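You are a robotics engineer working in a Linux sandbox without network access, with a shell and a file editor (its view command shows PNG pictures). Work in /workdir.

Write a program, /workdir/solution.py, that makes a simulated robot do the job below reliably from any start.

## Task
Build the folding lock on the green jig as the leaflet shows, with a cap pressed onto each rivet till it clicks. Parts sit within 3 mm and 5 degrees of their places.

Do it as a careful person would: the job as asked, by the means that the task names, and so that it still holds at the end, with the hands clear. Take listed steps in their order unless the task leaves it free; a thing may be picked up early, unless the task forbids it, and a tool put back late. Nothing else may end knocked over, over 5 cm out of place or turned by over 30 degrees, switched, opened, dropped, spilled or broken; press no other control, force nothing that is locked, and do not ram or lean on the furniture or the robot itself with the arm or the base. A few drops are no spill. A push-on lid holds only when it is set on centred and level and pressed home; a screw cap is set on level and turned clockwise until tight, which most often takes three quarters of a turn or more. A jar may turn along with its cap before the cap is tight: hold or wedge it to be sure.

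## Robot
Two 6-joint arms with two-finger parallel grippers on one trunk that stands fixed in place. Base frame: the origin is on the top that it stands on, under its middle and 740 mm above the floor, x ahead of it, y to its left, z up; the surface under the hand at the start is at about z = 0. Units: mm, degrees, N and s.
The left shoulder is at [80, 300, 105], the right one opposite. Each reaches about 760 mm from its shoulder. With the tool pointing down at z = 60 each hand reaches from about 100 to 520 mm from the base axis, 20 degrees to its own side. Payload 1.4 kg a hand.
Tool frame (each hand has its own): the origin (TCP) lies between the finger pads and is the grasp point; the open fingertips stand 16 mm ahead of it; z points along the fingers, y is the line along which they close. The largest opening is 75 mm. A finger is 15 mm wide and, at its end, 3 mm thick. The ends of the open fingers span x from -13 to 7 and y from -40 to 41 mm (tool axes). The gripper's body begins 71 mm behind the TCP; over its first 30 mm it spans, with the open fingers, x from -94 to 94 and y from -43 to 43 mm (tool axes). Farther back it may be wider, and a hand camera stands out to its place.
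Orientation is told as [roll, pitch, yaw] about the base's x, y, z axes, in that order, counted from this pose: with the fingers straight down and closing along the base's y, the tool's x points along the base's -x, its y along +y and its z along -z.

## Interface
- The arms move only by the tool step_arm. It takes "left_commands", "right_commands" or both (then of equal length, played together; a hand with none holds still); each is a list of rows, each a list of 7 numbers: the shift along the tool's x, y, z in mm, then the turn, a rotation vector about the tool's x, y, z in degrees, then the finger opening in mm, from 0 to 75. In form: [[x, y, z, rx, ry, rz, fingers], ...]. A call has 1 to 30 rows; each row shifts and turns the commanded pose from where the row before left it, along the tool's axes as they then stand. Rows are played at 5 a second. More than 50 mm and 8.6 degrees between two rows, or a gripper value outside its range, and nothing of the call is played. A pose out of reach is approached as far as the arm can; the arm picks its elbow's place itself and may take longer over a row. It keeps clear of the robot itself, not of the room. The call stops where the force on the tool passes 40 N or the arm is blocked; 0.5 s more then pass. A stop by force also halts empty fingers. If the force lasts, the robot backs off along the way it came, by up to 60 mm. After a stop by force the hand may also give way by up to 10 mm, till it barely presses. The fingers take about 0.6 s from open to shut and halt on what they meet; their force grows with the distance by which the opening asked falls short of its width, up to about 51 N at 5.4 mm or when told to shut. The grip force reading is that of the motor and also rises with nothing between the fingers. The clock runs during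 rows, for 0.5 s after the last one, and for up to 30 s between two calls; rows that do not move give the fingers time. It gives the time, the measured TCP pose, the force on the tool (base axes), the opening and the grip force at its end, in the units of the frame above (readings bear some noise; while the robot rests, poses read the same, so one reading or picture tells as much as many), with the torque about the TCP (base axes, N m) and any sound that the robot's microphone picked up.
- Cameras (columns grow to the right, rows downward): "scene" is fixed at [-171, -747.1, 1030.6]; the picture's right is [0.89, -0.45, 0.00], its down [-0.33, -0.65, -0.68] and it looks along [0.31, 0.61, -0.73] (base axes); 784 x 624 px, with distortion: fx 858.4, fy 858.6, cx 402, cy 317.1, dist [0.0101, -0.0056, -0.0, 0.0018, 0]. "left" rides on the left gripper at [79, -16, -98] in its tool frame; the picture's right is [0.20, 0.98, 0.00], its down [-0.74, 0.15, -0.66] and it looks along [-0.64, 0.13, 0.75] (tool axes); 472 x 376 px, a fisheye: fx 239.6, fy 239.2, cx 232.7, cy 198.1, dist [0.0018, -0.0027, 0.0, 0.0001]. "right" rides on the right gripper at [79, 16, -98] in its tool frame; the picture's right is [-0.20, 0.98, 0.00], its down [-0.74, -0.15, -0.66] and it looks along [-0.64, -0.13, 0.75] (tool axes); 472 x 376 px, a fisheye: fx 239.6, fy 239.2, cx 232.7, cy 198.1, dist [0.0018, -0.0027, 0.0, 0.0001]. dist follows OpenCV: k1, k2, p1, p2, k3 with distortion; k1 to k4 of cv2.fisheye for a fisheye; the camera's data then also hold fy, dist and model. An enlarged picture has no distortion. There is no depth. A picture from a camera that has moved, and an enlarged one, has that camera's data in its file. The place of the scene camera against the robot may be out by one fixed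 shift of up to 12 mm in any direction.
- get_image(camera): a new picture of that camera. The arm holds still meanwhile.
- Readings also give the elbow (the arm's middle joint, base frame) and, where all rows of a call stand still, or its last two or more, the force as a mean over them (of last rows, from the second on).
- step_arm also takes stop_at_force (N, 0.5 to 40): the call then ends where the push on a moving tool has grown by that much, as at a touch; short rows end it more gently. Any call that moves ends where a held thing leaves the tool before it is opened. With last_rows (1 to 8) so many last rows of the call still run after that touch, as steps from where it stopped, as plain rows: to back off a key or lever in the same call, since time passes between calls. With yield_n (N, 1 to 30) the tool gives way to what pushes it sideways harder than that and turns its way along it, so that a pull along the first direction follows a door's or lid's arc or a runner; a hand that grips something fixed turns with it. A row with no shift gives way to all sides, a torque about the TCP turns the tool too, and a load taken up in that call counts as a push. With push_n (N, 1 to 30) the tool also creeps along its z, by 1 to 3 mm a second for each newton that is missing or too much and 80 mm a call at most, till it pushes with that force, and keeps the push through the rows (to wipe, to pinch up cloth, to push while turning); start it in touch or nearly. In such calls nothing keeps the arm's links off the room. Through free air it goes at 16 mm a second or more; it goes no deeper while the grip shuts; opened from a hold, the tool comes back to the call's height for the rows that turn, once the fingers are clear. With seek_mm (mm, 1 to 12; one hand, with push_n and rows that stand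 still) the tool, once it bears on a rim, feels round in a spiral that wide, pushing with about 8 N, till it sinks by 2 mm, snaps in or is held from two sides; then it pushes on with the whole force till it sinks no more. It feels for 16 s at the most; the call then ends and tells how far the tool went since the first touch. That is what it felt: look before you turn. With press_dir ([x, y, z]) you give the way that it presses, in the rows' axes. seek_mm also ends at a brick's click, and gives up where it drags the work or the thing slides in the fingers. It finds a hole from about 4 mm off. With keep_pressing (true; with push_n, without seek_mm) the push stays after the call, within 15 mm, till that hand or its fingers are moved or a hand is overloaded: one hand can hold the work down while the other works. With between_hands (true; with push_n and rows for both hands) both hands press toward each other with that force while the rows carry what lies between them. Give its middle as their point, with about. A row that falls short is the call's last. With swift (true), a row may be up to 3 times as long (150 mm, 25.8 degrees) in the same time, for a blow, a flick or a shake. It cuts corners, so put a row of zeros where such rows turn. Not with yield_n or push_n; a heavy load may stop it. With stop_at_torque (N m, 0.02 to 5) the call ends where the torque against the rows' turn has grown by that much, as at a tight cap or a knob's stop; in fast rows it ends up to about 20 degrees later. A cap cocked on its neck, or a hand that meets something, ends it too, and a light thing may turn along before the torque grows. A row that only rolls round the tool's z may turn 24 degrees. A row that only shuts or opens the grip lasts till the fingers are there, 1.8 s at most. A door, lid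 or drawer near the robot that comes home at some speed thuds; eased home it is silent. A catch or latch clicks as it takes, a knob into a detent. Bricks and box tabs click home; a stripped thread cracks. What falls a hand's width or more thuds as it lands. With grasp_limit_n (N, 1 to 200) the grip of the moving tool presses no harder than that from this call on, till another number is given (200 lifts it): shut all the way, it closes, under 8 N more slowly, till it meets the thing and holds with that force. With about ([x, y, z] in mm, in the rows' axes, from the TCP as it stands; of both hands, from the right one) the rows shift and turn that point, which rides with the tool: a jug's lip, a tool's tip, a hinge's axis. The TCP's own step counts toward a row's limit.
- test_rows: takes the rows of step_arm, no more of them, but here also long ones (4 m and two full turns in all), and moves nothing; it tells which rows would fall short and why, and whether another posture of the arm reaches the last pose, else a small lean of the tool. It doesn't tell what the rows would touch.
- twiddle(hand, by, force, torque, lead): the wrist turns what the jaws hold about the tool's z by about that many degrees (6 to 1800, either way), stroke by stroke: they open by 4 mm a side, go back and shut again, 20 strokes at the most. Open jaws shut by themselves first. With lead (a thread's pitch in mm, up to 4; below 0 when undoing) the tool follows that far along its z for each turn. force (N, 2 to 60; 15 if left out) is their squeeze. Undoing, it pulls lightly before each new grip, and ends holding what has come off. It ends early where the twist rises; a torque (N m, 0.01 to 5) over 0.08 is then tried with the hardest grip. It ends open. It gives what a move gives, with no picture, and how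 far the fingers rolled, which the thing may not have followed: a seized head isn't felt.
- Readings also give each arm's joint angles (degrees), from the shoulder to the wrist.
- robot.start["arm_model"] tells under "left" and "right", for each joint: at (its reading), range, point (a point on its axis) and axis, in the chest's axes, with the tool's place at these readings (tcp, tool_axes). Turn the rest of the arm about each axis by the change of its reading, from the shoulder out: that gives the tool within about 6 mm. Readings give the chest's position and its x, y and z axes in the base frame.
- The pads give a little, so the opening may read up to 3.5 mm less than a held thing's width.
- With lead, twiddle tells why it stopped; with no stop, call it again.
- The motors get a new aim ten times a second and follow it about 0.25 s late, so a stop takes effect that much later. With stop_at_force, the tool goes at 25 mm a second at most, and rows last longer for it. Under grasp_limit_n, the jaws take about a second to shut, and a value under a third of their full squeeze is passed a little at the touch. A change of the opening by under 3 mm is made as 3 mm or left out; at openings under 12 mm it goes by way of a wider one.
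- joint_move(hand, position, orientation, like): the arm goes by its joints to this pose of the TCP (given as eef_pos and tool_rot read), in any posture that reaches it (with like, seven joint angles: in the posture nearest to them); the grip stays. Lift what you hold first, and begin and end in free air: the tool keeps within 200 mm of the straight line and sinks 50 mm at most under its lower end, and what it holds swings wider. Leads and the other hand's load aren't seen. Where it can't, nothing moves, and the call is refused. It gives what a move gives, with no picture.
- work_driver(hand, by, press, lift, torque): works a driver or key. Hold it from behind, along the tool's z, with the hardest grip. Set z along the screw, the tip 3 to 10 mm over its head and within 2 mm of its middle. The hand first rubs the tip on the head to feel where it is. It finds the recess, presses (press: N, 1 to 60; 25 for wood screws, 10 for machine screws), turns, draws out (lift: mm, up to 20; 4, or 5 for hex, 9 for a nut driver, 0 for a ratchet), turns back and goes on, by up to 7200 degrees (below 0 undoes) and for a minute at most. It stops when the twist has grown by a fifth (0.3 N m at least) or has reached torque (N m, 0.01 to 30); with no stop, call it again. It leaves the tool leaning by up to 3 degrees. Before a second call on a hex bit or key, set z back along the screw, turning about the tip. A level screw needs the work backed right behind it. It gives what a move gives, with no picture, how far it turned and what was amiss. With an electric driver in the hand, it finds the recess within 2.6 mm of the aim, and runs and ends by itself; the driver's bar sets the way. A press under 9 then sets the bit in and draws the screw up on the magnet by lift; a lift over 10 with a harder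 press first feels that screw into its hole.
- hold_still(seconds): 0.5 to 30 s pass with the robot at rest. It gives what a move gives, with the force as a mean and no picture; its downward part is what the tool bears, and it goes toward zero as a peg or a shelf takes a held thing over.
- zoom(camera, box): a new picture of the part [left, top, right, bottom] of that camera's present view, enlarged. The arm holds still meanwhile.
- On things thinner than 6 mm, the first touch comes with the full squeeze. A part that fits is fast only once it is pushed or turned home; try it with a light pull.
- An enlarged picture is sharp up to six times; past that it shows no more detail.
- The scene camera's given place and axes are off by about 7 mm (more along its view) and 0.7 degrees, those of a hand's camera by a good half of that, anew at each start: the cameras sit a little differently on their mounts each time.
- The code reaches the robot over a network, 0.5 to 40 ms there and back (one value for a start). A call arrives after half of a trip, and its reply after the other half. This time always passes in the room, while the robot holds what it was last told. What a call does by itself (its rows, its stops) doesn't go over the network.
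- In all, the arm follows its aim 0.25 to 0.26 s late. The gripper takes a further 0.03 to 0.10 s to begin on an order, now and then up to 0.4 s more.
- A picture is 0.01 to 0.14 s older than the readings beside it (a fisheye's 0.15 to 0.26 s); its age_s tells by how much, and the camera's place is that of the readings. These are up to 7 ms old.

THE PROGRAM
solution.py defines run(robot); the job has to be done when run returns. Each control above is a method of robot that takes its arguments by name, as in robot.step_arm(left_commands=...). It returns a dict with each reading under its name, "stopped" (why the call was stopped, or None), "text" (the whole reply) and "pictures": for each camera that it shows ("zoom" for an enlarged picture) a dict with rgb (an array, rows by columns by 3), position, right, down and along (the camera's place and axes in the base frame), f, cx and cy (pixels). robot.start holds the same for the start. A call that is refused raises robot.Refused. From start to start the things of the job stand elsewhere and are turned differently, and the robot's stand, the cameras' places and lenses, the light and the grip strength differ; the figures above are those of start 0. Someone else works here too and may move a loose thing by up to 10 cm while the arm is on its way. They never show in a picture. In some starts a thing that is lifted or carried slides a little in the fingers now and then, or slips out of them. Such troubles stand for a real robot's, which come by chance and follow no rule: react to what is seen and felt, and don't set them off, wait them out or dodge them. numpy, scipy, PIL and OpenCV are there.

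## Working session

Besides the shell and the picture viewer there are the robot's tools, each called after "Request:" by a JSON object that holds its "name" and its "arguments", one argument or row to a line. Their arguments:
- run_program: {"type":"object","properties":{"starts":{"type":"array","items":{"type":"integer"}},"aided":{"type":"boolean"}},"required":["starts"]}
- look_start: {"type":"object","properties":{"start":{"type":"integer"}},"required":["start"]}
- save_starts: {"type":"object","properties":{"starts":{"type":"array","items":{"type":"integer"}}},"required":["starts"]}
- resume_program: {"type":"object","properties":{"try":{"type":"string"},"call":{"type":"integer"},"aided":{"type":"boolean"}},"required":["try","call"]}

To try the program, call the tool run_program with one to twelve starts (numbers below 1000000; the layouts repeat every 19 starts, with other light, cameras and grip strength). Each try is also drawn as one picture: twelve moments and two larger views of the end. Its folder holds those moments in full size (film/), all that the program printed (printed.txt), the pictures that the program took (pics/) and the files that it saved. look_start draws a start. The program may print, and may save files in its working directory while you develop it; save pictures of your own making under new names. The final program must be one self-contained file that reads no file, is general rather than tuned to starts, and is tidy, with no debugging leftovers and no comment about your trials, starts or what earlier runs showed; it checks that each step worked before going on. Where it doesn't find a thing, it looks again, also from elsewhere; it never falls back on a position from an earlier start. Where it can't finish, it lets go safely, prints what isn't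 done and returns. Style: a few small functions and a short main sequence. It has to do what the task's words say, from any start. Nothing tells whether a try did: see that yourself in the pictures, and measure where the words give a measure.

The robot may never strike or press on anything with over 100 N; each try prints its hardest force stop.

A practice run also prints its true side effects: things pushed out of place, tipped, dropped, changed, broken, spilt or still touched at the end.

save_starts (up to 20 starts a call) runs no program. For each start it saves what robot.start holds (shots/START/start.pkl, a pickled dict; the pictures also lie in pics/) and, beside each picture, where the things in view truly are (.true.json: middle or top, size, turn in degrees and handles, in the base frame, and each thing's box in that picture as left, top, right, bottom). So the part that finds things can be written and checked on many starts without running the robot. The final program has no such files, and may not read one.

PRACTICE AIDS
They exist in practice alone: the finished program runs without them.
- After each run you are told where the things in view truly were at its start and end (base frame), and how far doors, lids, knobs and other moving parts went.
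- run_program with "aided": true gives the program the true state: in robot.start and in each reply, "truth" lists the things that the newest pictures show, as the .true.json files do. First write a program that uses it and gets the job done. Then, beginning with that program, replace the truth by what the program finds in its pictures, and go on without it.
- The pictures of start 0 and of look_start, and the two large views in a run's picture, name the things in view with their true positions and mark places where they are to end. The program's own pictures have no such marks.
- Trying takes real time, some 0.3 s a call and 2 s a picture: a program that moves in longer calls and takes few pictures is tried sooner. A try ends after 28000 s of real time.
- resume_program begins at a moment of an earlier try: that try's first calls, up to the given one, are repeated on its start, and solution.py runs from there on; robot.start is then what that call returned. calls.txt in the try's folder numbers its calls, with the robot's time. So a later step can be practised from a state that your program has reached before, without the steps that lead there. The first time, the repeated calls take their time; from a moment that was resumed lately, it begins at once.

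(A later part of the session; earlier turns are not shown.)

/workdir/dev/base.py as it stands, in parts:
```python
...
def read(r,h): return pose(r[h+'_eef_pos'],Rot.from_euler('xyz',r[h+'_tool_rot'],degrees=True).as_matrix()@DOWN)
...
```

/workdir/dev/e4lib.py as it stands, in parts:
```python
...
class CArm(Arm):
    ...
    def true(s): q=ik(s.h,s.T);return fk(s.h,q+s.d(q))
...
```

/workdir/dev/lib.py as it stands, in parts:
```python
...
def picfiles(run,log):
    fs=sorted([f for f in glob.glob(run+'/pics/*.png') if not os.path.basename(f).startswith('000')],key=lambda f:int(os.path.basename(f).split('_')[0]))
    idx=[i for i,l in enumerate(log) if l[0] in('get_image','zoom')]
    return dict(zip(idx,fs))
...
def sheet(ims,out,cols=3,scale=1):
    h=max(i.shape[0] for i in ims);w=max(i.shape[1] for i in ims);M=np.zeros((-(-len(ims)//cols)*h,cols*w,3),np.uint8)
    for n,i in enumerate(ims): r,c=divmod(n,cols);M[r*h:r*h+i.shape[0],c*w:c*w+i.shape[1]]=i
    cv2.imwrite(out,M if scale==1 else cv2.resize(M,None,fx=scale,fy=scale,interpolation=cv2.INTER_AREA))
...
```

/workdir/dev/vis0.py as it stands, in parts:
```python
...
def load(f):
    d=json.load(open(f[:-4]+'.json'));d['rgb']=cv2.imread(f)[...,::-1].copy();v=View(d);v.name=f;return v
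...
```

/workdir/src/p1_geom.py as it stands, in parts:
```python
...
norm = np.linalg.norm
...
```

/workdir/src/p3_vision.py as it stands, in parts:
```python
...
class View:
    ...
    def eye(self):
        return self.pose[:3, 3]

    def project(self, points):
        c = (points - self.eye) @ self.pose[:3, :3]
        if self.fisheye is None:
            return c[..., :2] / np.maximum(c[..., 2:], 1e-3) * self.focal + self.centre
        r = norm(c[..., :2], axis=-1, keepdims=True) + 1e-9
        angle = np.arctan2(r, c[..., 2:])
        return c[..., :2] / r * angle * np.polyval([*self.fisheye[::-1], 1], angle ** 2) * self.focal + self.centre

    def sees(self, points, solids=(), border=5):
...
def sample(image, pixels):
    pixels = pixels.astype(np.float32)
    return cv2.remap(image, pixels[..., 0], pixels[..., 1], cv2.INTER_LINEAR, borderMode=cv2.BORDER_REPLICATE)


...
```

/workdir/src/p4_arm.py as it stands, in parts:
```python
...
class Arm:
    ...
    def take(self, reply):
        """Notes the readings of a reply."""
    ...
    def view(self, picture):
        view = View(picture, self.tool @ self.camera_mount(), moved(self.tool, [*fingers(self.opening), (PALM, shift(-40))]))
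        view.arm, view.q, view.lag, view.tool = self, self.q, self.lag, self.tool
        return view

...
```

Request:
{"name": "run_program", "arguments": {
  "starts": [10,11,12,13,14,15,16,17,18],
  "aided": true
}}

```text
start 10: the program ran to its end; ended at 55 s after 30 calls; force stops 0; side effects: none; picture: runs/013_start10/film.png
truly, at the start (base frame, mm): green link jig middle [355.0, 65.0, 19.0], turned -90.0 degrees; steel rivet middle [419.0, -306.0, 22.0], turned -84.0 degrees; steel rivet middle [289.0, -235.0, 22.0], turned 34.0 degrees; steel rivet middle [328.0, -276.0, 22.0], turned -121.0 degrees; steel rivet middle [402.0, -150.0, 13.0], turned 51.0 degrees; steel rivet middle [264.0, -348.0, 22.0], turned -171.0 degrees; steel rivet middle [325.0, -165.0, 22.0], turned -144.0 degrees; black link middle [255.0, 385.0, 21.0], turned -90.0 degrees; black link middle [303.0, 385.0, 21.0], turned -90.0 degrees; black link middle [351.0, 385.0, 21.0], turned -90.0 degrees; black link middle [399.0, 385.0, 21.0], turned -90.0 degrees; black link middle [447.0, 385.0, 21.0], turned -90.0 degrees; black link middle [495.0, 385.0, 21.0], turned -90.0 degrees; orange lock head middle [487.0, -255.0, 24.0], turned -90.0 degrees; orange rivet cap middle [253.0, -185.0, 15.0], turned 9.0 degrees; orange rivet cap middle [353.0, -324.0, 15.0], turned 125.0 degrees
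truly, at the end (base frame, mm): green link jig middle [355.0, 65.0, 19.0], turned -90.0 degrees; steel rivet middle [419.0, -306.0, 22.0], turned -84.0 degrees; steel rivet middle [289.0, -235.0, 22.0], turned 34.0 degrees; steel rivet middle [328.0, -276.0, 22.0], turned -121.0 degrees; steel rivet middle [402.0, -150.0, 13.0], turned 51.0 degrees; steel rivet middle [264.0, -348.0, 22.0], turned -171.0 degrees; steel rivet middle [325.0, -165.0, 22.0], turned -144.0 degrees; black link middle [255.0, 385.0, 21.0], turned -90.0 degrees; black link middle [303.0, 385.0, 21.0], turned -90.0 degrees; black link middle [351.0, 385.0, 21.0], turned -90.0 degrees; black link middle [399.0, 385.0, 21.0], turned -90.0 degrees; black link middle [447.0, 385.0, 21.0], turned -90.0 degrees; black link middle [495.0, 385.0, 21.0], turned -90.0 degrees; orange lock head middle [487.0, -255.0, 24.0], turned -90.0 degrees; orange rivet cap middle [253.0, -185.0, 15.0], turned 9.0 degrees; orange rivet cap middle [353.0, -324.0, 15.0], turned 125.0 degrees

start 11: the program ran to its end; ended at 56 s after 30 calls; force stops 0; side effects: none; picture: runs/013_start11/film.png
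truly, at the start (base frame, mm): green link jig middle [305.0, 15.0, 19.0], turned -90.0 degrees; steel rivet middle [426.0, -223.0, 22.0], turned -116.0 degrees; steel rivet middle [292.0, -341.0, 22.0], turned -178.0 degrees; steel rivet middle [330.0, -322.0, 22.0], turned -153.0 degrees; steel rivet middle [291.0, -257.0, 22.0], turned -45.0 degrees; steel rivet middle [202.0, -359.0, 22.0], turned 26.0 degrees; black link middle [205.0, 335.0, 21.0], turned -90.0 degrees; black link middle [253.0, 335.0, 21.0], turned -90.0 degrees; black link middle [301.0, 335.0, 21.0], turned -90.0 degrees; black link middle [349.0, 335.0, 21.0], turned -90.0 degrees; black link middle [397.0, 335.0, 21.0], turned -90.0 degrees; black link middle [445.0, 335.0, 21.0], turned -90.0 degrees; orange lock head middle [496.0, -341.0, 20.0], turned 63.0 degrees; orange rivet cap middle [209.0, -399.0, 15.0], turned 76.0 degrees; orange rivet cap middle [287.0, -211.0, 15.0], turned -160.0 degrees; orange rivet cap middle [244.0, -361.0, 15.0], turned 100.0 degrees
truly, at the end (base frame, mm): green link jig middle [305.0, 15.0, 19.0], turned -90.0 degrees; steel rivet middle [426.0, -223.0, 22.0], turned -116.0 degrees; steel rivet middle [292.0, -341.0, 22.0], turned -178.0 degrees; steel rivet middle [330.0, -322.0, 22.0], turned -153.0 degrees; steel rivet middle [291.0, -257.0, 22.0], turned -45.0 degrees; steel rivet middle [209.0, -231.0, 22.0], turned -127.0 degrees; steel rivet middle [202.0, -359.0, 22.0], turned 26.0 degrees; black link middle [205.0, 335.0, 21.0], turned -90.0 degrees; black link middle [253.0, 335.0, 21.0], turned -90.0 degrees; black link middle [301.0, 335.0, 21.0], turned -90.0 degrees; black link middle [349.0, 335.0, 21.0], turned -90.0 degrees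; black link middle [397.0, 335.0, 21.0], turned -90.0 degrees; black link middle [445.0, 335.0, 21.0], turned -90.0 degrees; orange lock head middle [496.0, -341.0, 20.0], turned 63.0 degrees; orange rivet cap middle [209.0, -399.0, 15.0], turned 76.0 degrees; orange rivet cap middle [287.0, -211.0, 15.0], turned -160.0 degrees

start 12: the program ran to its end; ended at 56 s after 30 calls; force stops 0; side effects: none; picture: runs/013_start12/film.png
truly, at the start (base frame, mm): green link jig middle [355.0, 65.0, 19.0], turned -90.0 degrees; steel rivet middle [241.0, -174.0, 22.0], turned -57.0 degrees; steel rivet middle [366.0, -357.0, 22.0], turned 179.0 degrees; steel rivet middle [240.0, -318.0, 22.0], turned -93.0 degrees; steel rivet middle [307.0, -254.0, 22.0], turned -7.0 degrees; steel rivet middle [369.0, -232.0, 22.0], turned -66.0 degrees; steel rivet middle [335.0, -169.0, 22.0], turned -58.0 degrees; black link middle [255.0, 385.0, 21.0], turned -90.0 degrees; black link middle [303.0, 385.0, 21.0], turned -90.0 degrees; black link middle [351.0, 385.0, 21.0], turned -90.0 degrees; black link middle [399.0, 385.0, 21.0], turned -90.0 degrees; black link middle [447.0, 385.0, 21.0], turned -90.0 degrees; black link middle [495.0, 385.0, 21.0], turned -90.0 degrees; orange lock head middle [475.0, -270.0, 24.0], turned -93.0 degrees; orange rivet cap middle [445.0, -177.0, 15.0], turned 10.0 degrees; orange rivet cap middle [337.0, -279.0, 15.0], turned 84.0 degrees
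truly, at the end (base frame, mm): green link jig middle [355.0, 65.0, 19.0], turned -90.0 degrees; steel rivet middle [241.0, -174.0, 22.0], turned -57.0 degrees; steel rivet middle [366.0, -357.0, 22.0], turned 179.0 degrees; steel rivet middle [240.0, -318.0, 22.0], turned -93.0 degrees; steel rivet middle [307.0, -254.0, 22.0], turned -7.0 degrees; steel rivet middle [369.0, -232.0, 22.0], turned -66.0 degrees; steel rivet middle [335.0, -169.0, 22.0], turned -58.0 degrees; black link middle [255.0, 385.0, 21.0], turned -90.0 degrees; black link middle [303.0, 385.0, 21.0], turned -90.0 degrees; black link middle [351.0, 385.0, 21.0], turned -90.0 degrees; black link middle [399.0, 385.0, 21.0], turned -90.0 degrees; black link middle [447.0, 385.0, 21.0], turned -90.0 degrees; black link middle [495.0, 385.0, 21.0], turned -90.0 degrees; orange lock head middle [475.0, -270.0, 24.0], turned -93.0 degrees; orange rivet cap middle [445.0, -177.0, 15.0], turned 10.0 degrees; orange rivet cap middle [337.0, -279.0, 15.0], turned 84.0 degrees

start 13: the program ran to its end; ended at 55 s after 30 calls; force stops 0; side effects: none; picture: runs/013_start13/film.png
truly, at the start (base frame, mm): green link jig middle [304.0, -11.0, 19.0], turned -174.0 degrees; steel rivet middle [340.0, -377.0, 7.0], turned 161.0 degrees; steel rivet middle [505.0, -328.0, 22.0], turned -177.0 degrees; steel rivet middle [291.0, -229.0, 22.0], turned -158.0 degrees; steel rivet middle [413.0, -307.0, 22.0], turned -129.0 degrees; steel rivet middle [347.0, -296.0, 22.0], turned -134.0 degrees; steel rivet middle [303.0, -268.0, 22.0], turned -27.0 degrees; black link middle [255.0, 385.0, 21.0], turned -90.0 degrees; black link middle [303.0, 385.0, 21.0], turned -90.0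 degrees; black link middle [351.0, 385.0, 21.0], turned -90.0 degrees; black link middle [399.0, 385.0, 21.0], turned -90.0 degrees; black link middle [447.0, 385.0, 21.0], turned -90.0 degrees; black link middle [495.0, 385.0, 21.0], turned -90.0 degrees; orange lock head middle [490.0, -230.0, 24.0], turned -42.0 degrees; orange rivet cap middle [361.0, -195.0, 15.0], turned -90.0 degrees; orange rivet cap middle [257.0, -305.0, 15.0], turned 102.0 degrees
truly, at the end (base frame, mm): green link jig middle [304.0, -11.0, 19.0], turned -174.0 degrees; steel rivet middle [340.0, -377.0, 7.0], turned 161.0 degrees; steel rivet middle [505.0, -328.0, 22.0], turned -177.0 degrees; steel rivet middle [291.0, -229.0, 22.0], turned -158.0 degrees; steel rivet middle [413.0, -307.0, 22.0], turned -129.0 degrees; steel rivet middle [347.0, -296.0, 22.0], turned -134.0 degrees; steel rivet middle [303.0, -268.0, 22.0], turned -27.0 degrees; black link middle [255.0, 385.0, 21.0], turned -90.0 degrees; black link middle [303.0, 385.0, 21.0], turned -90.0 degrees; black link middle [351.0, 385.0, 21.0], turned -90.0 degrees; black link middle [399.0, 385.0, 21.0], turned -90.0 degrees; black link middle [447.0, 385.0, 21.0], turned -90.0 degrees; black link middle [495.0, 385.0, 21.0], turned -90.0 degrees; orange lock head middle [490.0, -230.0, 24.0], turned -42.0 degrees; orange rivet cap middle [361.0, -195.0, 15.0], turned -90.0 degrees; orange rivet cap middle [257.0, -305.0, 15.0], turned 102.0 degrees

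start 14: the program ran to its end; ended at 55 s after 30 calls; force stops 0; side effects: none; picture: runs/013_start14/film.png
truly, at the start (base frame, mm): green link jig middle [305.0, 15.0, 19.0], turned -90.0 degrees; steel rivet middle [194.0, -422.0, 7.0], turned 0.0 degrees; steel rivet middle [332.0, -399.0, 22.0], turned 91.0 degrees; steel rivet middle [275.0, -267.0, 22.0], turned -20.0 degrees; steel rivet middle [306.0, -221.0, 22.0], turned -169.0 degrees; steel rivet middle [327.0, -349.0, 22.0], turned 179.0 degrees; black link middle [205.0, 335.0, 21.0], turned -90.0 degrees; black link middle [253.0, 335.0, 21.0], turned -90.0 degrees; black link middle [301.0, 335.0, 21.0], turned -90.0 degrees; black link middle [349.0, 335.0, 21.0], turned -90.0 degrees; black link middle [397.0, 335.0, 21.0], turned -90.0 degrees; black link middle [445.0, 335.0, 21.0], turned -90.0 degrees; orange lock head middle [461.0, -270.0, 24.0], turned 21.0 degrees; orange rivet cap middle [234.0, -296.0, 15.0], turned 123.0 degrees; orange rivet cap middle [354.0, -279.0, 15.0], turned -110.0 degrees; orange rivet cap middle [410.0, -384.0, 15.0], turned -19.0 degrees
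truly, at the end (base frame, mm): green link jig middle [305.0, 15.0, 19.0], turned -90.0 degrees; steel rivet middle [194.0, -422.0, 7.0], turned 0.0 degrees; steel rivet middle [332.0, -399.0, 22.0], turned 91.0 degrees; steel rivet middle [275.0, -267.0, 22.0], turned -20.0 degrees; steel rivet middle [157.0, -220.0, 7.0], turned -102.0 degrees; steel rivet middle [306.0, -221.0, 22.0], turned -169.0 degrees; steel rivet middle [327.0, -349.0, 22.0], turned 179.0 degrees; black link middle [205.0, 335.0, 21.0], turned -90.0 degrees; black link middle [253.0, 335.0, 21.0], turned -90.0 degrees; black link middle [301.0, 335.0, 21.0], turned -90.0 degrees; black link middle [349.0, 335.0, 21.0], turned -90.0 degrees; black link middle [397.0, 335.0, 21.0], turned -90.0 degrees; black link middle [445.0, 335.0, 21.0], turned -90.0 degrees; orange lock head middle [461.0, -270.0, 24.0], turned 21.0 degrees; orange rivet cap middle [222.0, -212.0, 15.0], turned -80.0 degrees; orange rivet cap middle [234.0, -296.0, 15.0], turned 123.0 degrees

start 15: the program ran to its end; ended at 55 s after 30 calls; force stops 0; side effects: none; picture: runs/013_start15/film.png
truly, at the start (base frame, mm): green link jig middle [355.0, 115.0, 19.0], turned -90.0 degrees; steel rivet middle [299.0, -172.0, 22.0], turned 144.0 degrees; steel rivet middle [301.0, -260.0, 22.0], turned -2.0 degrees; steel rivet middle [431.0, -151.0, 22.0], turned 95.0 degrees; steel rivet middle [484.0, -146.0, 22.0], turned 165.0 degrees; steel rivet middle [372.0, -212.0, 22.0], turned -46.0 degrees; steel rivet middle [252.0, -148.0, 22.0], turned -157.0 degrees; black link middle [255.0, 435.0, 21.0], turned -90.0 degrees; black link middle [303.0, 435.0, 21.0], turned -90.0 degrees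; black link middle [351.0, 435.0, 21.0], turned -90.0 degrees; black link middle [399.0, 435.0, 21.0], turned -90.0 degrees; black link middle [447.0, 435.0, 21.0], turned -90.0 degrees; black link middle [495.0, 435.0, 21.0], turned -90.0 degrees; orange lock head middle [489.0, -230.0, 24.0], turned -94.0 degrees; orange rivet cap middle [351.0, -286.0, 15.0], turned -35.0 degrees; orange rivet cap middle [248.0, -104.0, 6.0], turned 173.0 degrees
truly, at the end (base frame, mm): green link jig middle [355.0, 115.0, 19.0], turned -90.0 degrees; steel rivet middle [299.0, -172.0, 22.0], turned 144.0 degrees; steel rivet middle [301.0, -260.0, 22.0], turned -2.0 degrees; steel rivet middle [431.0, -151.0, 22.0], turned 95.0 degrees; steel rivet middle [484.0, -146.0, 22.0], turned 165.0 degrees; steel rivet middle [372.0, -212.0, 22.0], turned -46.0 degrees; steel rivet middle [252.0, -148.0, 22.0], turned -157.0 degrees; black link middle [255.0, 435.0, 21.0], turned -90.0 degrees; black link middle [303.0, 435.0, 21.0], turned -90.0 degrees; black link middle [351.0, 435.0, 21.0], turned -90.0 degrees; black link middle [399.0, 435.0, 21.0], turned -90.0 degrees; black link middle [447.0, 435.0, 21.0], turned -90.0 degrees; black link middle [495.0, 435.0, 21.0], turned -90.0 degrees; orange lock head middle [489.0, -230.0, 24.0], turned -94.0 degrees; orange rivet cap middle [351.0, -286.0, 15.0], turned -35.0 degrees; orange rivet cap middle [248.0, -104.0, 6.0], turned 173.0 degrees

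start 16: the program ran to its end; ended at 56 s after 30 calls; force stops 0; side effects: none; picture: runs/013_start16/film.png
truly, at the start (base frame, mm): green link jig middle [306.0, -39.0, 19.0], turned -94.0 degrees; steel rivet middle [388.0, -477.0, 7.0], turned -146.0 degrees; steel rivet middle [320.0, -374.0, 22.0], turned 145.0 degrees; steel rivet middle [415.0, -404.0, 22.0], turned 24.0 degrees; steel rivet middle [379.0, -310.0, 22.0], turned -153.0 degrees; steel rivet middle [299.0, -446.0, 22.0], turned 91.0 degrees; steel rivet middle [307.0, -415.0, 22.0], turned -90.0 degrees; black link middle [255.0, 285.0, 21.0], turned -90.0 degrees; black link middle [303.0, 285.0, 21.0], turned -90.0 degrees; black link middle [351.0, 285.0, 21.0], turned -90.0 degrees; black link middle [399.0, 285.0, 21.0], turned -90.0 degrees; black link middle [447.0, 285.0, 21.0], turned -90.0 degrees; black link middle [495.0, 285.0, 21.0], turned -90.0 degrees; orange lock head middle [527.0, -328.0, 24.0], turned 125.0 degrees; orange rivet cap middle [428.0, -485.0, 6.0], turned 13.0 degrees; orange rivet cap middle [284.0, -312.0, 15.0], turned 14.0 degrees
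truly, at the end (base frame, mm): green link jig middle [306.0, -39.0, 19.0], turned -94.0 degrees; steel rivet middle [388.0, -477.0, 7.0], turned -146.0 degrees; steel rivet middle [320.0, -374.0, 22.0], turned 145.0 degrees; steel rivet middle [415.0, -404.0, 22.0], turned 24.0 degrees; steel rivet middle [379.0, -310.0, 22.0], turned -153.0 degrees; steel rivet middle [299.0, -446.0, 22.0], turned 91.0 degrees; steel rivet middle [307.0, -415.0, 22.0], turned -90.0 degrees; black link middle [255.0, 285.0, 21.0], turned -90.0 degrees; black link middle [303.0, 285.0, 21.0], turned -90.0 degrees; black link middle [351.0, 285.0, 21.0], turned -90.0 degrees; black link middle [399.0, 285.0, 21.0], turned -90.0 degrees; orange lock head middle [527.0, -328.0, 24.0], turned 125.0 degrees; orange rivet cap middle [284.0, -312.0, 15.0], turned 14.0 degrees; orange rivet cap middle [233.0, -265.0, 15.0], turned -47.0 degrees; orange rivet cap middle [446.0, -280.0, 15.0], turned 115.0 degrees; orange rivet cap middle [439.0, -343.0, 15.0], turned -89.0 degrees

start 17: the program ran to its end; ended at 55 s after 30 calls; force stops 0; side effects: none; picture: runs/013_start17/film.png
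truly, at the start (base frame, mm): green link jig middle [305.0, 65.0, 19.0], turned -90.0 degrees; steel rivet middle [265.0, -215.0, 22.0], turned -136.0 degrees; steel rivet middle [221.0, -293.0, 22.0], turned 44.0 degrees; steel rivet middle [424.0, -173.0, 22.0], turned -116.0 degrees; steel rivet middle [219.0, -218.0, 22.0], turned -4.0 degrees; steel rivet middle [271.0, -300.0, 22.0], turned 93.0 degrees; black link middle [205.0, 385.0, 21.0], turned -90.0 degrees; black link middle [253.0, 385.0, 21.0], turned -90.0 degrees; black link middle [301.0, 385.0, 21.0], turned -90.0 degrees; black link middle [349.0, 385.0, 21.0], turned -90.0 degrees; black link middle [397.0, 385.0, 21.0], turned -90.0 degrees; black link middle [445.0, 385.0, 21.0], turned -90.0 degrees; orange lock head middle [433.0, -261.0, 24.0], turned -89.0 degrees; orange rivet cap middle [330.0, -151.0, 6.0], turned 172.0 degrees; orange rivet cap middle [234.0, -172.0, 15.0], turned 160.0 degrees; orange rivet cap middle [337.0, -339.0, 15.0], turned 15.0 degrees
truly, at the end (base frame, mm): green link jig middle [305.0, 65.0, 19.0], turned -90.0 degrees; steel rivet middle [265.0, -215.0, 22.0], turned -136.0 degrees; steel rivet middle [221.0, -293.0, 22.0], turned 44.0 degrees; steel rivet middle [147.0, -353.0, 7.0], turned 97.0 degrees; steel rivet middle [424.0, -173.0, 22.0], turned -116.0 degrees; steel rivet middle [219.0, -218.0, 22.0], turned -4.0 degrees; steel rivet middle [271.0, -300.0, 22.0], turned 93.0 degrees; black link middle [205.0, 385.0, 21.0], turned -90.0 degrees; black link middle [253.0, 385.0, 21.0], turned -90.0 degrees; black link middle [301.0, 385.0, 21.0], turned -90.0 degrees; black link middle [349.0, 385.0, 21.0], turned -90.0 degrees; black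 link middle [397.0, 385.0, 21.0], turned -90.0 degrees; black link middle [445.0, 385.0, 21.0], turned -90.0 degrees; orange lock head middle [433.0, -261.0, 24.0], turned -89.0 degrees; orange rivet cap middle [330.0, -151.0, 6.0], turned 172.0 degrees; orange rivet cap middle [234.0, -172.0, 15.0], turned 160.0 degrees

start 18: the program ran to its end; ended at 56 s after 30 calls; force stops 0; side effects: none; picture: runs/013_start18/film.png
truly, at the start (base frame, mm): green link jig middle [304.0, 64.0, 19.0], turned 43.0 degrees; steel rivet middle [484.0, -192.0, 22.0], turned -166.0 degrees; steel rivet middle [323.0, -192.0, 22.0], turned -157.0 degrees; steel rivet middle [247.0, -204.0, 22.0], turned 10.0 degrees; steel rivet middle [270.0, -379.0, 7.0], turned -3.0 degrees; steel rivet middle [402.0, -178.0, 22.0], turned -131.0 degrees; steel rivet middle [361.0, -376.0, 7.0], turned 179.0 degrees; black link middle [255.0, 385.0, 21.0], turned -90.0 degrees; black link middle [303.0, 385.0, 21.0], turned -90.0 degrees; black link middle [351.0, 385.0, 21.0], turned -90.0 degrees; black link middle [399.0, 385.0, 21.0], turned -90.0 degrees; black link middle [447.0, 385.0, 21.0], turned -90.0 degrees; black link middle [495.0, 385.0, 21.0], turned -90.0 degrees; orange lock head middle [482.0, -293.0, 24.0], turned -97.0 degrees; orange rivet cap middle [275.0, -283.0, 15.0], turned 15.0 degrees; orange rivet cap middle [311.0, -311.0, 15.0], turned 31.0 degrees
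truly, at the end (base frame, mm): green link jig middle [304.0, 64.0, 19.0], turned 43.0 degrees; steel rivet middle [484.0, -192.0, 22.0], turned -166.0 degrees; steel rivet middle [323.0, -192.0, 22.0], turned -157.0 degrees; steel rivet middle [247.0, -204.0, 22.0], turned 10.0 degrees; steel rivet middle [270.0, -379.0, 7.0], turned -3.0 degrees; steel rivet middle [402.0, -178.0, 22.0], turned -131.0 degrees; steel rivet middle [361.0, -376.0, 7.0], turned 179.0 degrees; black link middle [255.0, 385.0, 21.0], turned -90.0 degrees; black link middle [303.0, 385.0, 21.0], turned -90.0 degrees; black link middle [351.0, 385.0, 21.0], turned -90.0 degrees; black link middle [399.0, 385.0, 21.0], turned -90.0 degrees; black link middle [447.0, 385.0, 21.0], turned -90.0 degrees; black link middle [495.0, 385.0, 21.0], turned -90.0 degrees; orange lock head middle [482.0, -293.0, 24.0], turned -97.0 degrees; orange rivet cap middle [275.0, -283.0, 15.0], turned 15.0 degrees; orange rivet cap middle [311.0, -311.0, 15.0], turned 31.0 degrees
```

```bash
cd /workdir && ls runs/012_start7/pics | head -80 | tr '\n' ' ' && cat mont.py && python mont.py tmp/m.png 5 0.8 $(python - <<'E'
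exec(open('dev/lib.py').read())
log=pickle.load(open('runs/012_start7/log.pkl','rb'))
print(' '.join(picfiles('runs/012_start7',log).values()))
E
)
```

```text
000_left.json 000_left.png 000_right.json 000_right.png 000_scene.json 000_scene.png 002_right.json 002_right.png 004_right.json 004_right.png 007_right.json 007_right.png 010_right.json 010_right.png 012_right.json 012_right.png 015_right.json 015_right.png 017_right.json 017_right.png 021_left.json 021_left.png 023_left.json 023_left.png 026_left.json 026_left.png 029_left.json 029_left.png 031_left.json 031_left.png 034_left.json 034_left.png 036_left.json 036_left.png import sys, cv2, numpy as np
def mont(files, out, cols=3, scale=1.0):
    ims=[cv2.imread(f) for f in files]
    h=max(i.shape[0] for i in ims); w=max(i.shape[1] for i in ims)
    rows=(len(ims)+cols-1)//cols
    M=np.zeros((rows*h,cols*w,3),np.uint8)
    for k,(i,f) in enumerate(zip(ims,files)):
        r,c=divmod(k,cols); M[r*h:r*h+i.shape[0],c*w:c*w+i.shape[1]]=i
        cv2.putText(M,f[-28:],(c*w+4,r*h+14),0,0.45,(0,255,255),1)
    if scale!=1: M=cv2.resize(M,None,fx=scale,fy=scale,interpolation=cv2.INTER_AREA if scale<1 else cv2.INTER_CUBIC)
    cv2.imwrite(out,M)
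if __name__=='__main__':
    mont(sys.argv[4:],sys.argv[1],int(sys.argv[2]),float(sys.argv[3]))
```

View /workdir/tmp/m.png

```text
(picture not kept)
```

```bash
cd /workdir && cat >> dev/lib.py <<'E'
class Replay:
    """plays a logged run back, ignoring the arguments"""
    class Refused(Exception): pass
    def __init__(s,run):
        s.log=pickle.load(open(run+'/log.pkl','rb'));s.files=picfiles(run,s.log);s.i=0;s.run=run
        s.start=dict(s.log[0][2]);s.start['pictures']={c:dict(p,rgb=cv2.imread(f'{run}/pics/000_{c}.png')[...,::-1].copy()) for c,p in s.start['pictures'].items()}
    def reply(s,i):
        r=dict(s.log[i][2])
        if i in s.files: r['pictures']={c:dict(p,rgb=cv2.imread(s.files[i])[...,::-1].copy()) for c,p in r['pictures'].items()}
        return r
    def __getattr__(s,n):
        def f(**k):
            s.i+=1;assert s.log[s.i][0]==n,(s.i,n,s.log[s.i][0]);return s.reply(s.i)
        return f
def rundir(st,first=12):
    return [d for d in sorted(glob.glob(f'/workdir/runs/*_start{st}')) if int(os.path.basename(d)[:3])>=first][0]
def logged_views(run):
    r=Replay(run);arms={h:Arm(r,h) for h in('right','left')};views=[]
    for i,(n,k,rep,tag) in enumerate(r.log[1:],1):
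        if n=='step_arm':
            for h in arms:
                if h+'_commands' in k: arms[h].take(rep)
        if n=='get_image': views.append(arms[k['camera']].view(r.reply(i)['pictures'][k['camera']]))
    return r,arms,views
def truth(st):
    out=[]
    for f in glob.glob(f'/workdir/shots/{st}/pics/*.true.json'):
        d=json.load(open(f))
        for t in (d if isinstance(d,list) else d['things']):
            if not any(o['name']==t['name'] and o.get('middle')==t.get('middle') for o in out): out.append(t)
    return out
E
ls shots/0 shots/0/pics; python - <<'E'
exec(open('dev/lib.py').read())
print(open('shots/0/pics/000_right.true.json').read()[:700])
r,arms,views=logged_views(rundir(0))
print(len(views),r.log[2][2].keys(), r.log[2][2]['pictures']['right'].keys())
print(r.log[2][2]['text'][:1500])
print(len(r.log[2][2]['truth']))
E
```

```text
shots/0:
pics
start.pkl

shots/0/pics:
000_left.json
000_left.png
000_left.true.json
000_right.json
000_right.png
000_right.true.json
000_scene.json
000_scene.png
000_scene.true.json
{"time_s": 0.0, "things": [{"name": "green link jig", "centre": [252.0, 102.0, 19.0], "size": [380.0, 170.0, 37.0], "yaw": 179.0, "tilt": 0, "foot_top_z": [0.0, 37.0], "box": [407, -19, 497, 124]}, {"name": "steel rivet", "centre": [412.0, -115.0, 22.0], "size": [16.0, 16.0, 25.0], "yaw": 50.0, "tilt": 0, "foot_top_z": [9.0, 34.0], "box": [384, 87, 409, 108]}, {"name": "steel rivet", "centre": [300.0, -179.0, 22.0], "size": [16.0, 16.0, 25.0], "yaw": 56.0, "tilt": 0, "foot_top_z": [9.0, 34.0], "box": [313, -18, 345, 7]}, {"name": "steel rivet", "centre": [277.0, -274.0, 22.0], "size": [16.0, 16.0, 25.0], "yaw": -165.0, "tilt": 0, "foot_top_z": [9.0, 34.0], "box": [201, -21, 222, -1]}, {"name
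14 dict_keys(['stopped', 'text', 'taken', 'truth', 'pictures']) dict_keys(['position', 'right', 'down', 'along', 'f', 'cx', 'cy', 'fy', 'dist', 'model', 'age_s'])
taken
16
```

```bash
cd /workdir && python - <<'E'
exec(open('dev/lib.py').read())
T={}
for st in range(19):
    r=Replay(rundir(st));out=[]
    lists=[l[2].get('truth',[]) for l in r.log]+[json.load(open(f))['things'] for s in (st,st+19) for f in glob.glob(f'/workdir/shots/{s}/pics/*.true.json')]
    for L in lists:
        for t in L:
            if not any(o['name']==t['name'] and norm(np.array(o['centre'])-t['centre'])<4 for o in out): out.append(t)
    T[st]=out
    import collections
    print(st,dict(collections.Counter(t['name'] for t in out)))
pickle.dump(T,open('dev/truth.pkl','wb'))
for t in T[7]:
    if t['name'] not in('steel rivet','black link','orange rivet cap'): print(t)
E
sed -i '/^def truth(st):/,$d' dev/lib.py; cat >> dev/lib.py <<'E'
TRUTH=pickle.load(open('/workdir/dev/truth.pkl','rb'))
def truth(st,name=''): return [t for t in TRUTH[st%19] if name in t['name']]
E
```

```text
0 {'green link jig': 1, 'steel rivet': 6, 'black link': 6, 'orange lock head': 1, 'orange rivet cap': 4}
1 {'green link jig': 1, 'steel rivet': 6, 'black link': 6, 'orange lock head': 1, 'orange rivet cap': 3}
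2 {'green link jig': 1, 'steel rivet': 6, 'black link': 6, 'orange lock head': 1, 'orange rivet cap': 4}
3 {'green link jig': 1, 'steel rivet': 6, 'black link': 6, 'orange lock head': 1, 'orange rivet cap': 3}
4 {'green link jig': 1, 'steel rivet': 6, 'black link': 6, 'orange lock head': 1, 'orange rivet cap': 3}
5 {'green link jig': 1, 'steel rivet': 6, 'black link': 6, 'orange lock head': 1, 'orange rivet cap': 3}
6 {'green link jig': 1, 'steel rivet': 6, 'black link': 6, 'orange lock head': 1, 'orange rivet cap': 2}
7 {'green link jig': 1, 'steel rivet': 6, 'black link': 6, 'orange lock head': 1, 'orange rivet cap': 2}
8 {'green link jig': 1, 'steel rivet': 6, 'black link': 6, 'orange lock head': 1, 'orange rivet cap': 3}
9 {'green link jig': 1, 'steel rivet': 6, 'black link': 6, 'orange lock head': 1, 'orange rivet cap': 4}
10 {'green link jig': 1, 'steel rivet': 6, 'black link': 6, 'orange lock head': 1, 'orange rivet cap': 2}
11 {'green link jig': 1, 'steel rivet': 6, 'black link': 6, 'orange lock head': 1, 'orange rivet cap': 3}
12 {'green link jig': 1, 'steel rivet': 6, 'black link': 6, 'orange lock head': 1, 'orange rivet cap': 2}
13 {'green link jig': 1, 'steel rivet': 6, 'black link': 6, 'orange lock head': 1, 'orange rivet cap': 2}
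14 {'green link jig': 1, 'steel rivet': 6, 'black link': 6, 'orange lock head': 1, 'orange rivet cap': 4}
15 {'green link jig': 1, 'steel rivet': 6, 'black link': 6, 'orange lock head': 1, 'orange rivet cap': 3}
16 {'green link jig': 1, 'steel rivet': 6, 'black link': 6, 'orange lock head': 1, 'orange rivet cap': 2}
17 {'green link jig': 1, 'steel rivet': 6, 'black link': 6, 'orange lock head': 1, 'orange rivet cap': 3}
18 {'green link jig': 1, 'steel rivet': 6, 'black link': 6, 'orange lock head': 1, 'orange rivet cap': 3}
{'name': 'green link jig', 'centre': [311.0, -111.0, 19.0], 'size': [380.0, 170.0, 37.0], 'yaw': -177.0, 'tilt': 0, 'foot_top_z': [0.0, 37.0]}
{'name': 'orange lock head', 'centre': [476.0, -363.0, 24.0], 'size': [111.0, 40.0, 30.0], 'yaw': -86.0, 'tilt': 0, 'foot_top_z': [9.0, 39.0]}
```

```bash
cd /workdir && cat > dev/s1.py <<'E'
exec(open('dev/lib.py').read())
CELL=2.0
G=np.stack(np.meshgrid(np.arange(40,640,CELL),np.arange(-620,620,CELL),indexing='ij'),-1)
def above(view,z):
    P=np.dstack([G,np.full(G.shape[:2],z)])
    seen=view.sees(P[::3,::3].reshape(-1,3)).reshape(P[::3,::3].shape[:2])
    seen=cv2.erode(cv2.resize(seen.astype(np.uint8),G.shape[1::-1],interpolation=cv2.INTER_NEAREST),np.ones((7,7)))>0
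    return sample(view.rgb,view.project(P)),seen
if __name__=='__main__':
  ims=[];stats=[]
  for st in range(19):
    r,arms,views=logged_views(rundir(st))
    for h in arms:
        t=time.time()
        best=np.zeros(G.shape[:2]);M=np.zeros(G.shape[:2]+(3,),np.uint8)
        for v in views:
            if v.arm.hand!=h: continue
            im,seen=above(v,9);w=seen/(np.sum((G-v.eye[:2])**2,-1)+1e4)
            M[w>best]=im[w>best];best=np.maximum(best,w)
        L=np.log(M.astype(float)+4);ch=np.dstack([L[...,0]-L[...,1],L[...,2]-L[...,1],L[...,1]])
        ok=(best>0)&(G[...,0]<480)&(G[...,0]>120)&(np.abs(G[...,1])<560)
        tab=np.median(ch[ok],0)
        def at(x,y): i,j=int((x-40)/2),int((y+620)/2);return np.median(ch[i-2:i+3,j-2:j+3].reshape(-1,3),0)
        jig=truth(st,'jig')[0]['centre'];lk=truth(st,'link')[1]['centre'];hd=truth(st,'head')[0]['centre']
        print(st,h[0],'tab',tab,'jig',at(*jig[:2])-tab, 'free',at(150,-200 if h=='right' else 200)-tab,'tray',at(330,lk[1]-640)-tab if h=='right' else '')
        if st in(0,3,7,13,16,18): ims.append(M[::-1,::-1,::-1])
  sheet(ims,'tmp/m.png',2,1.2)
E
python dev/s1.py
```

```text
0 r tab [-0.11  0.    4.79] jig [-0.38 -0.14 -0.29] free [0.   0.06 0.29] tray [ 0.29 -0.27 -0.01]
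0 l tab [-0.06 -0.01  4.83] jig [-0.24 -0.12  0.13] free [-0.01  0.05  0.27] tray 
1 r tab [-0.04 -0.08  4.9 ] jig [-0.36 -0.2  -0.26] free [0.01 0.01 0.28] tray [ 0.23 -0.2   0.13]
1 l tab [-0.01 -0.11  4.88] jig [-0.33 -0.19 -0.05] free [-0.01  0.04  0.27] tray 
2 r tab [-0.05 -0.07  4.78] jig [ 0.05  0.07 -3.39] free [0.01 0.07 0.25] tray [ 0.28 -0.24 -0.09]
2 l tab [-0.   -0.08  4.93] jig [-0.19 -0.13 -0.1 ] free [-0.01  0.07  0.32] tray 
3 r tab [-0.02 -0.07  4.72] jig [-0.35 -0.17 -0.28] free [-0.    0.05  0.3 ] tray [ 0.51 -0.44  0.15]
3 l tab [-0.04 -0.04  4.9 ] jig [-0.26 -0.16  0.08] free [-0.01  0.03  0.31] tray 
4 r tab [-0.03 -0.11  4.88] jig [-0.31 -0.16 -0.24] free [-0.01  0.05  0.33] tray [ 0.24 -0.21  0.24]
4 l tab [ 0.02 -0.09  4.86] jig [-0.29 -0.16  0.16] free [-0.02  0.05  0.34] tray 
5 r tab [-0.06 -0.09  4.67] jig [-0.35 -0.2  -0.21] free [0.   0.02 0.3 ] tray [ 0.51 -0.38  0.11]
5 l tab [-0.03 -0.11  4.69] jig [-0.33 -0.19 -0.08] free [-0.01  0.03  0.26] tray 
6 r tab [ 0.03 -0.17  4.8 ] jig [-0.03  0.17 -3.41] free [0.01 0.08 0.25] tray [ 0.47 -0.4  -0.18]
6 l tab [-0.01 -0.12  4.73] jig [-0.34 -0.19 -0.22] free [-0.01  0.05  0.35] tray 
7 r tab [ 0.02 -0.08  4.87] jig [-0.26 -0.17 -0.03] free [0.   0.02 0.24] tray [ 0.26 -0.25 -0.04]
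7 l tab [ 0.01 -0.06  4.87] jig [-0.01  0.06 -3.48] free [-0.02  0.03  0.22] tray 
8 r tab [-0.06 -0.05  4.85] jig [-0.33 -0.19 -0.29] free [0.01 0.02 0.29] tray [ 0.23 -0.22  0.17]
8 l tab [-0.06 -0.06  4.69] jig [-0.34 -0.2  -0.04] free [-0.01  0.02  0.31] tray 
9 r tab [-0.05 -0.01  4.86] jig [-0.4  -0.22 -0.2 ] free [0.   0.03 0.32] tray [ 0.23 -0.21  0.12]
9 l tab [-0.05 -0.03  4.89] jig [-0.33 -0.19  0.  ] free [-0.    0.03  0.22] tray 
10 r tab [-0.05 -0.05  5.08] jig [-0.4  -0.2  -0.22] free [0.   0.02 0.22] tray [ 0.22 -0.18  0.16]
10 l tab [-0.04 -0.05  5.14] jig [-0.33 -0.19 -0.01] free [-0.01  0.02  0.3 ] tray 
11 r tab [-0.03 -0.09  4.8 ] jig [-0.34 -0.16 -0.3 ] free [0.   0.06 0.3 ] tray [ 0.24 -0.21  0.15]
11 l tab [-0.01 -0.04  4.84] jig [-0.26 -0.16  0.06] free [-0.01  0.02  0.26] tray 
12 r tab [-0.03 -0.02  4.82] jig [-0.36 -0.22 -0.27] free [0.01 0.02 0.34] tray [ 0.24 -0.19  0.06]
12 l tab [-0.07  0.    4.78] jig [-0.33 -0.18 -0.01] free [-0.    0.04  0.28] tray 
13 r tab [-0.06 -0.03  4.91] jig [-0.3  -0.13 -0.16] free [0.01 0.04 0.17] tray [ 0.23 -0.17  0.11]
13 l tab [-0.09  0.01  5.02] jig [-0.17 -0.15 -0.1 ] free [-0.01  0.02  0.25] tray 
14 r tab [-0.1   0.02  4.69] jig [-0.31 -0.16 -0.23] free [-0.01  0.05  0.21] tray [ 0.26 -0.21  0.12]
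14 l tab [-0.1   0.01  4.76] jig [-0.28 -0.15  0.21] free [-0.01  0.05  0.37] tray 
15 r tab [-0.04 -0.1   4.83] jig [-0.36 -0.16 -0.16] free [0.   0.06 0.34] tray [ 0.28 -0.25 -0.14]
15 l tab [-0.06 -0.03  4.84] jig [-0.27 -0.19 -0.14] free [-0.01  0.03  0.36] tray 
16 r tab [-0.07 -0.03  4.86] jig [-0.28 -0.16 -0.18] free [0.   0.03 0.38] tray [ 0.27 -0.29  0.07]
16 l tab [-0.06 -0.01  5.04] jig [-0.28 -0.17  0.16] free [-0.01  0.02  0.25] tray 
17 r tab [ 0.02 -0.12  4.88] jig [-0.02  0.12 -3.5 ] free [0.   0.06 0.26] tray [ 0.24 -0.21  0.14]
17 l tab [-0.03 -0.07  4.89] jig [-0.28 -0.15  0.13] free [-0.01  0.05  0.38] tray 
18 r tab [-0.06 -0.05  4.62] jig [ 0.06  0.05 -3.24] free [0.   0.02 0.3 ] tray [ 0.25 -0.19  0.07]
18 l tab [-0.05 -0.02  4.8 ] jig [-0.26 -0.17  0.09] free [-0.01  0.02  0.32] tray 
```

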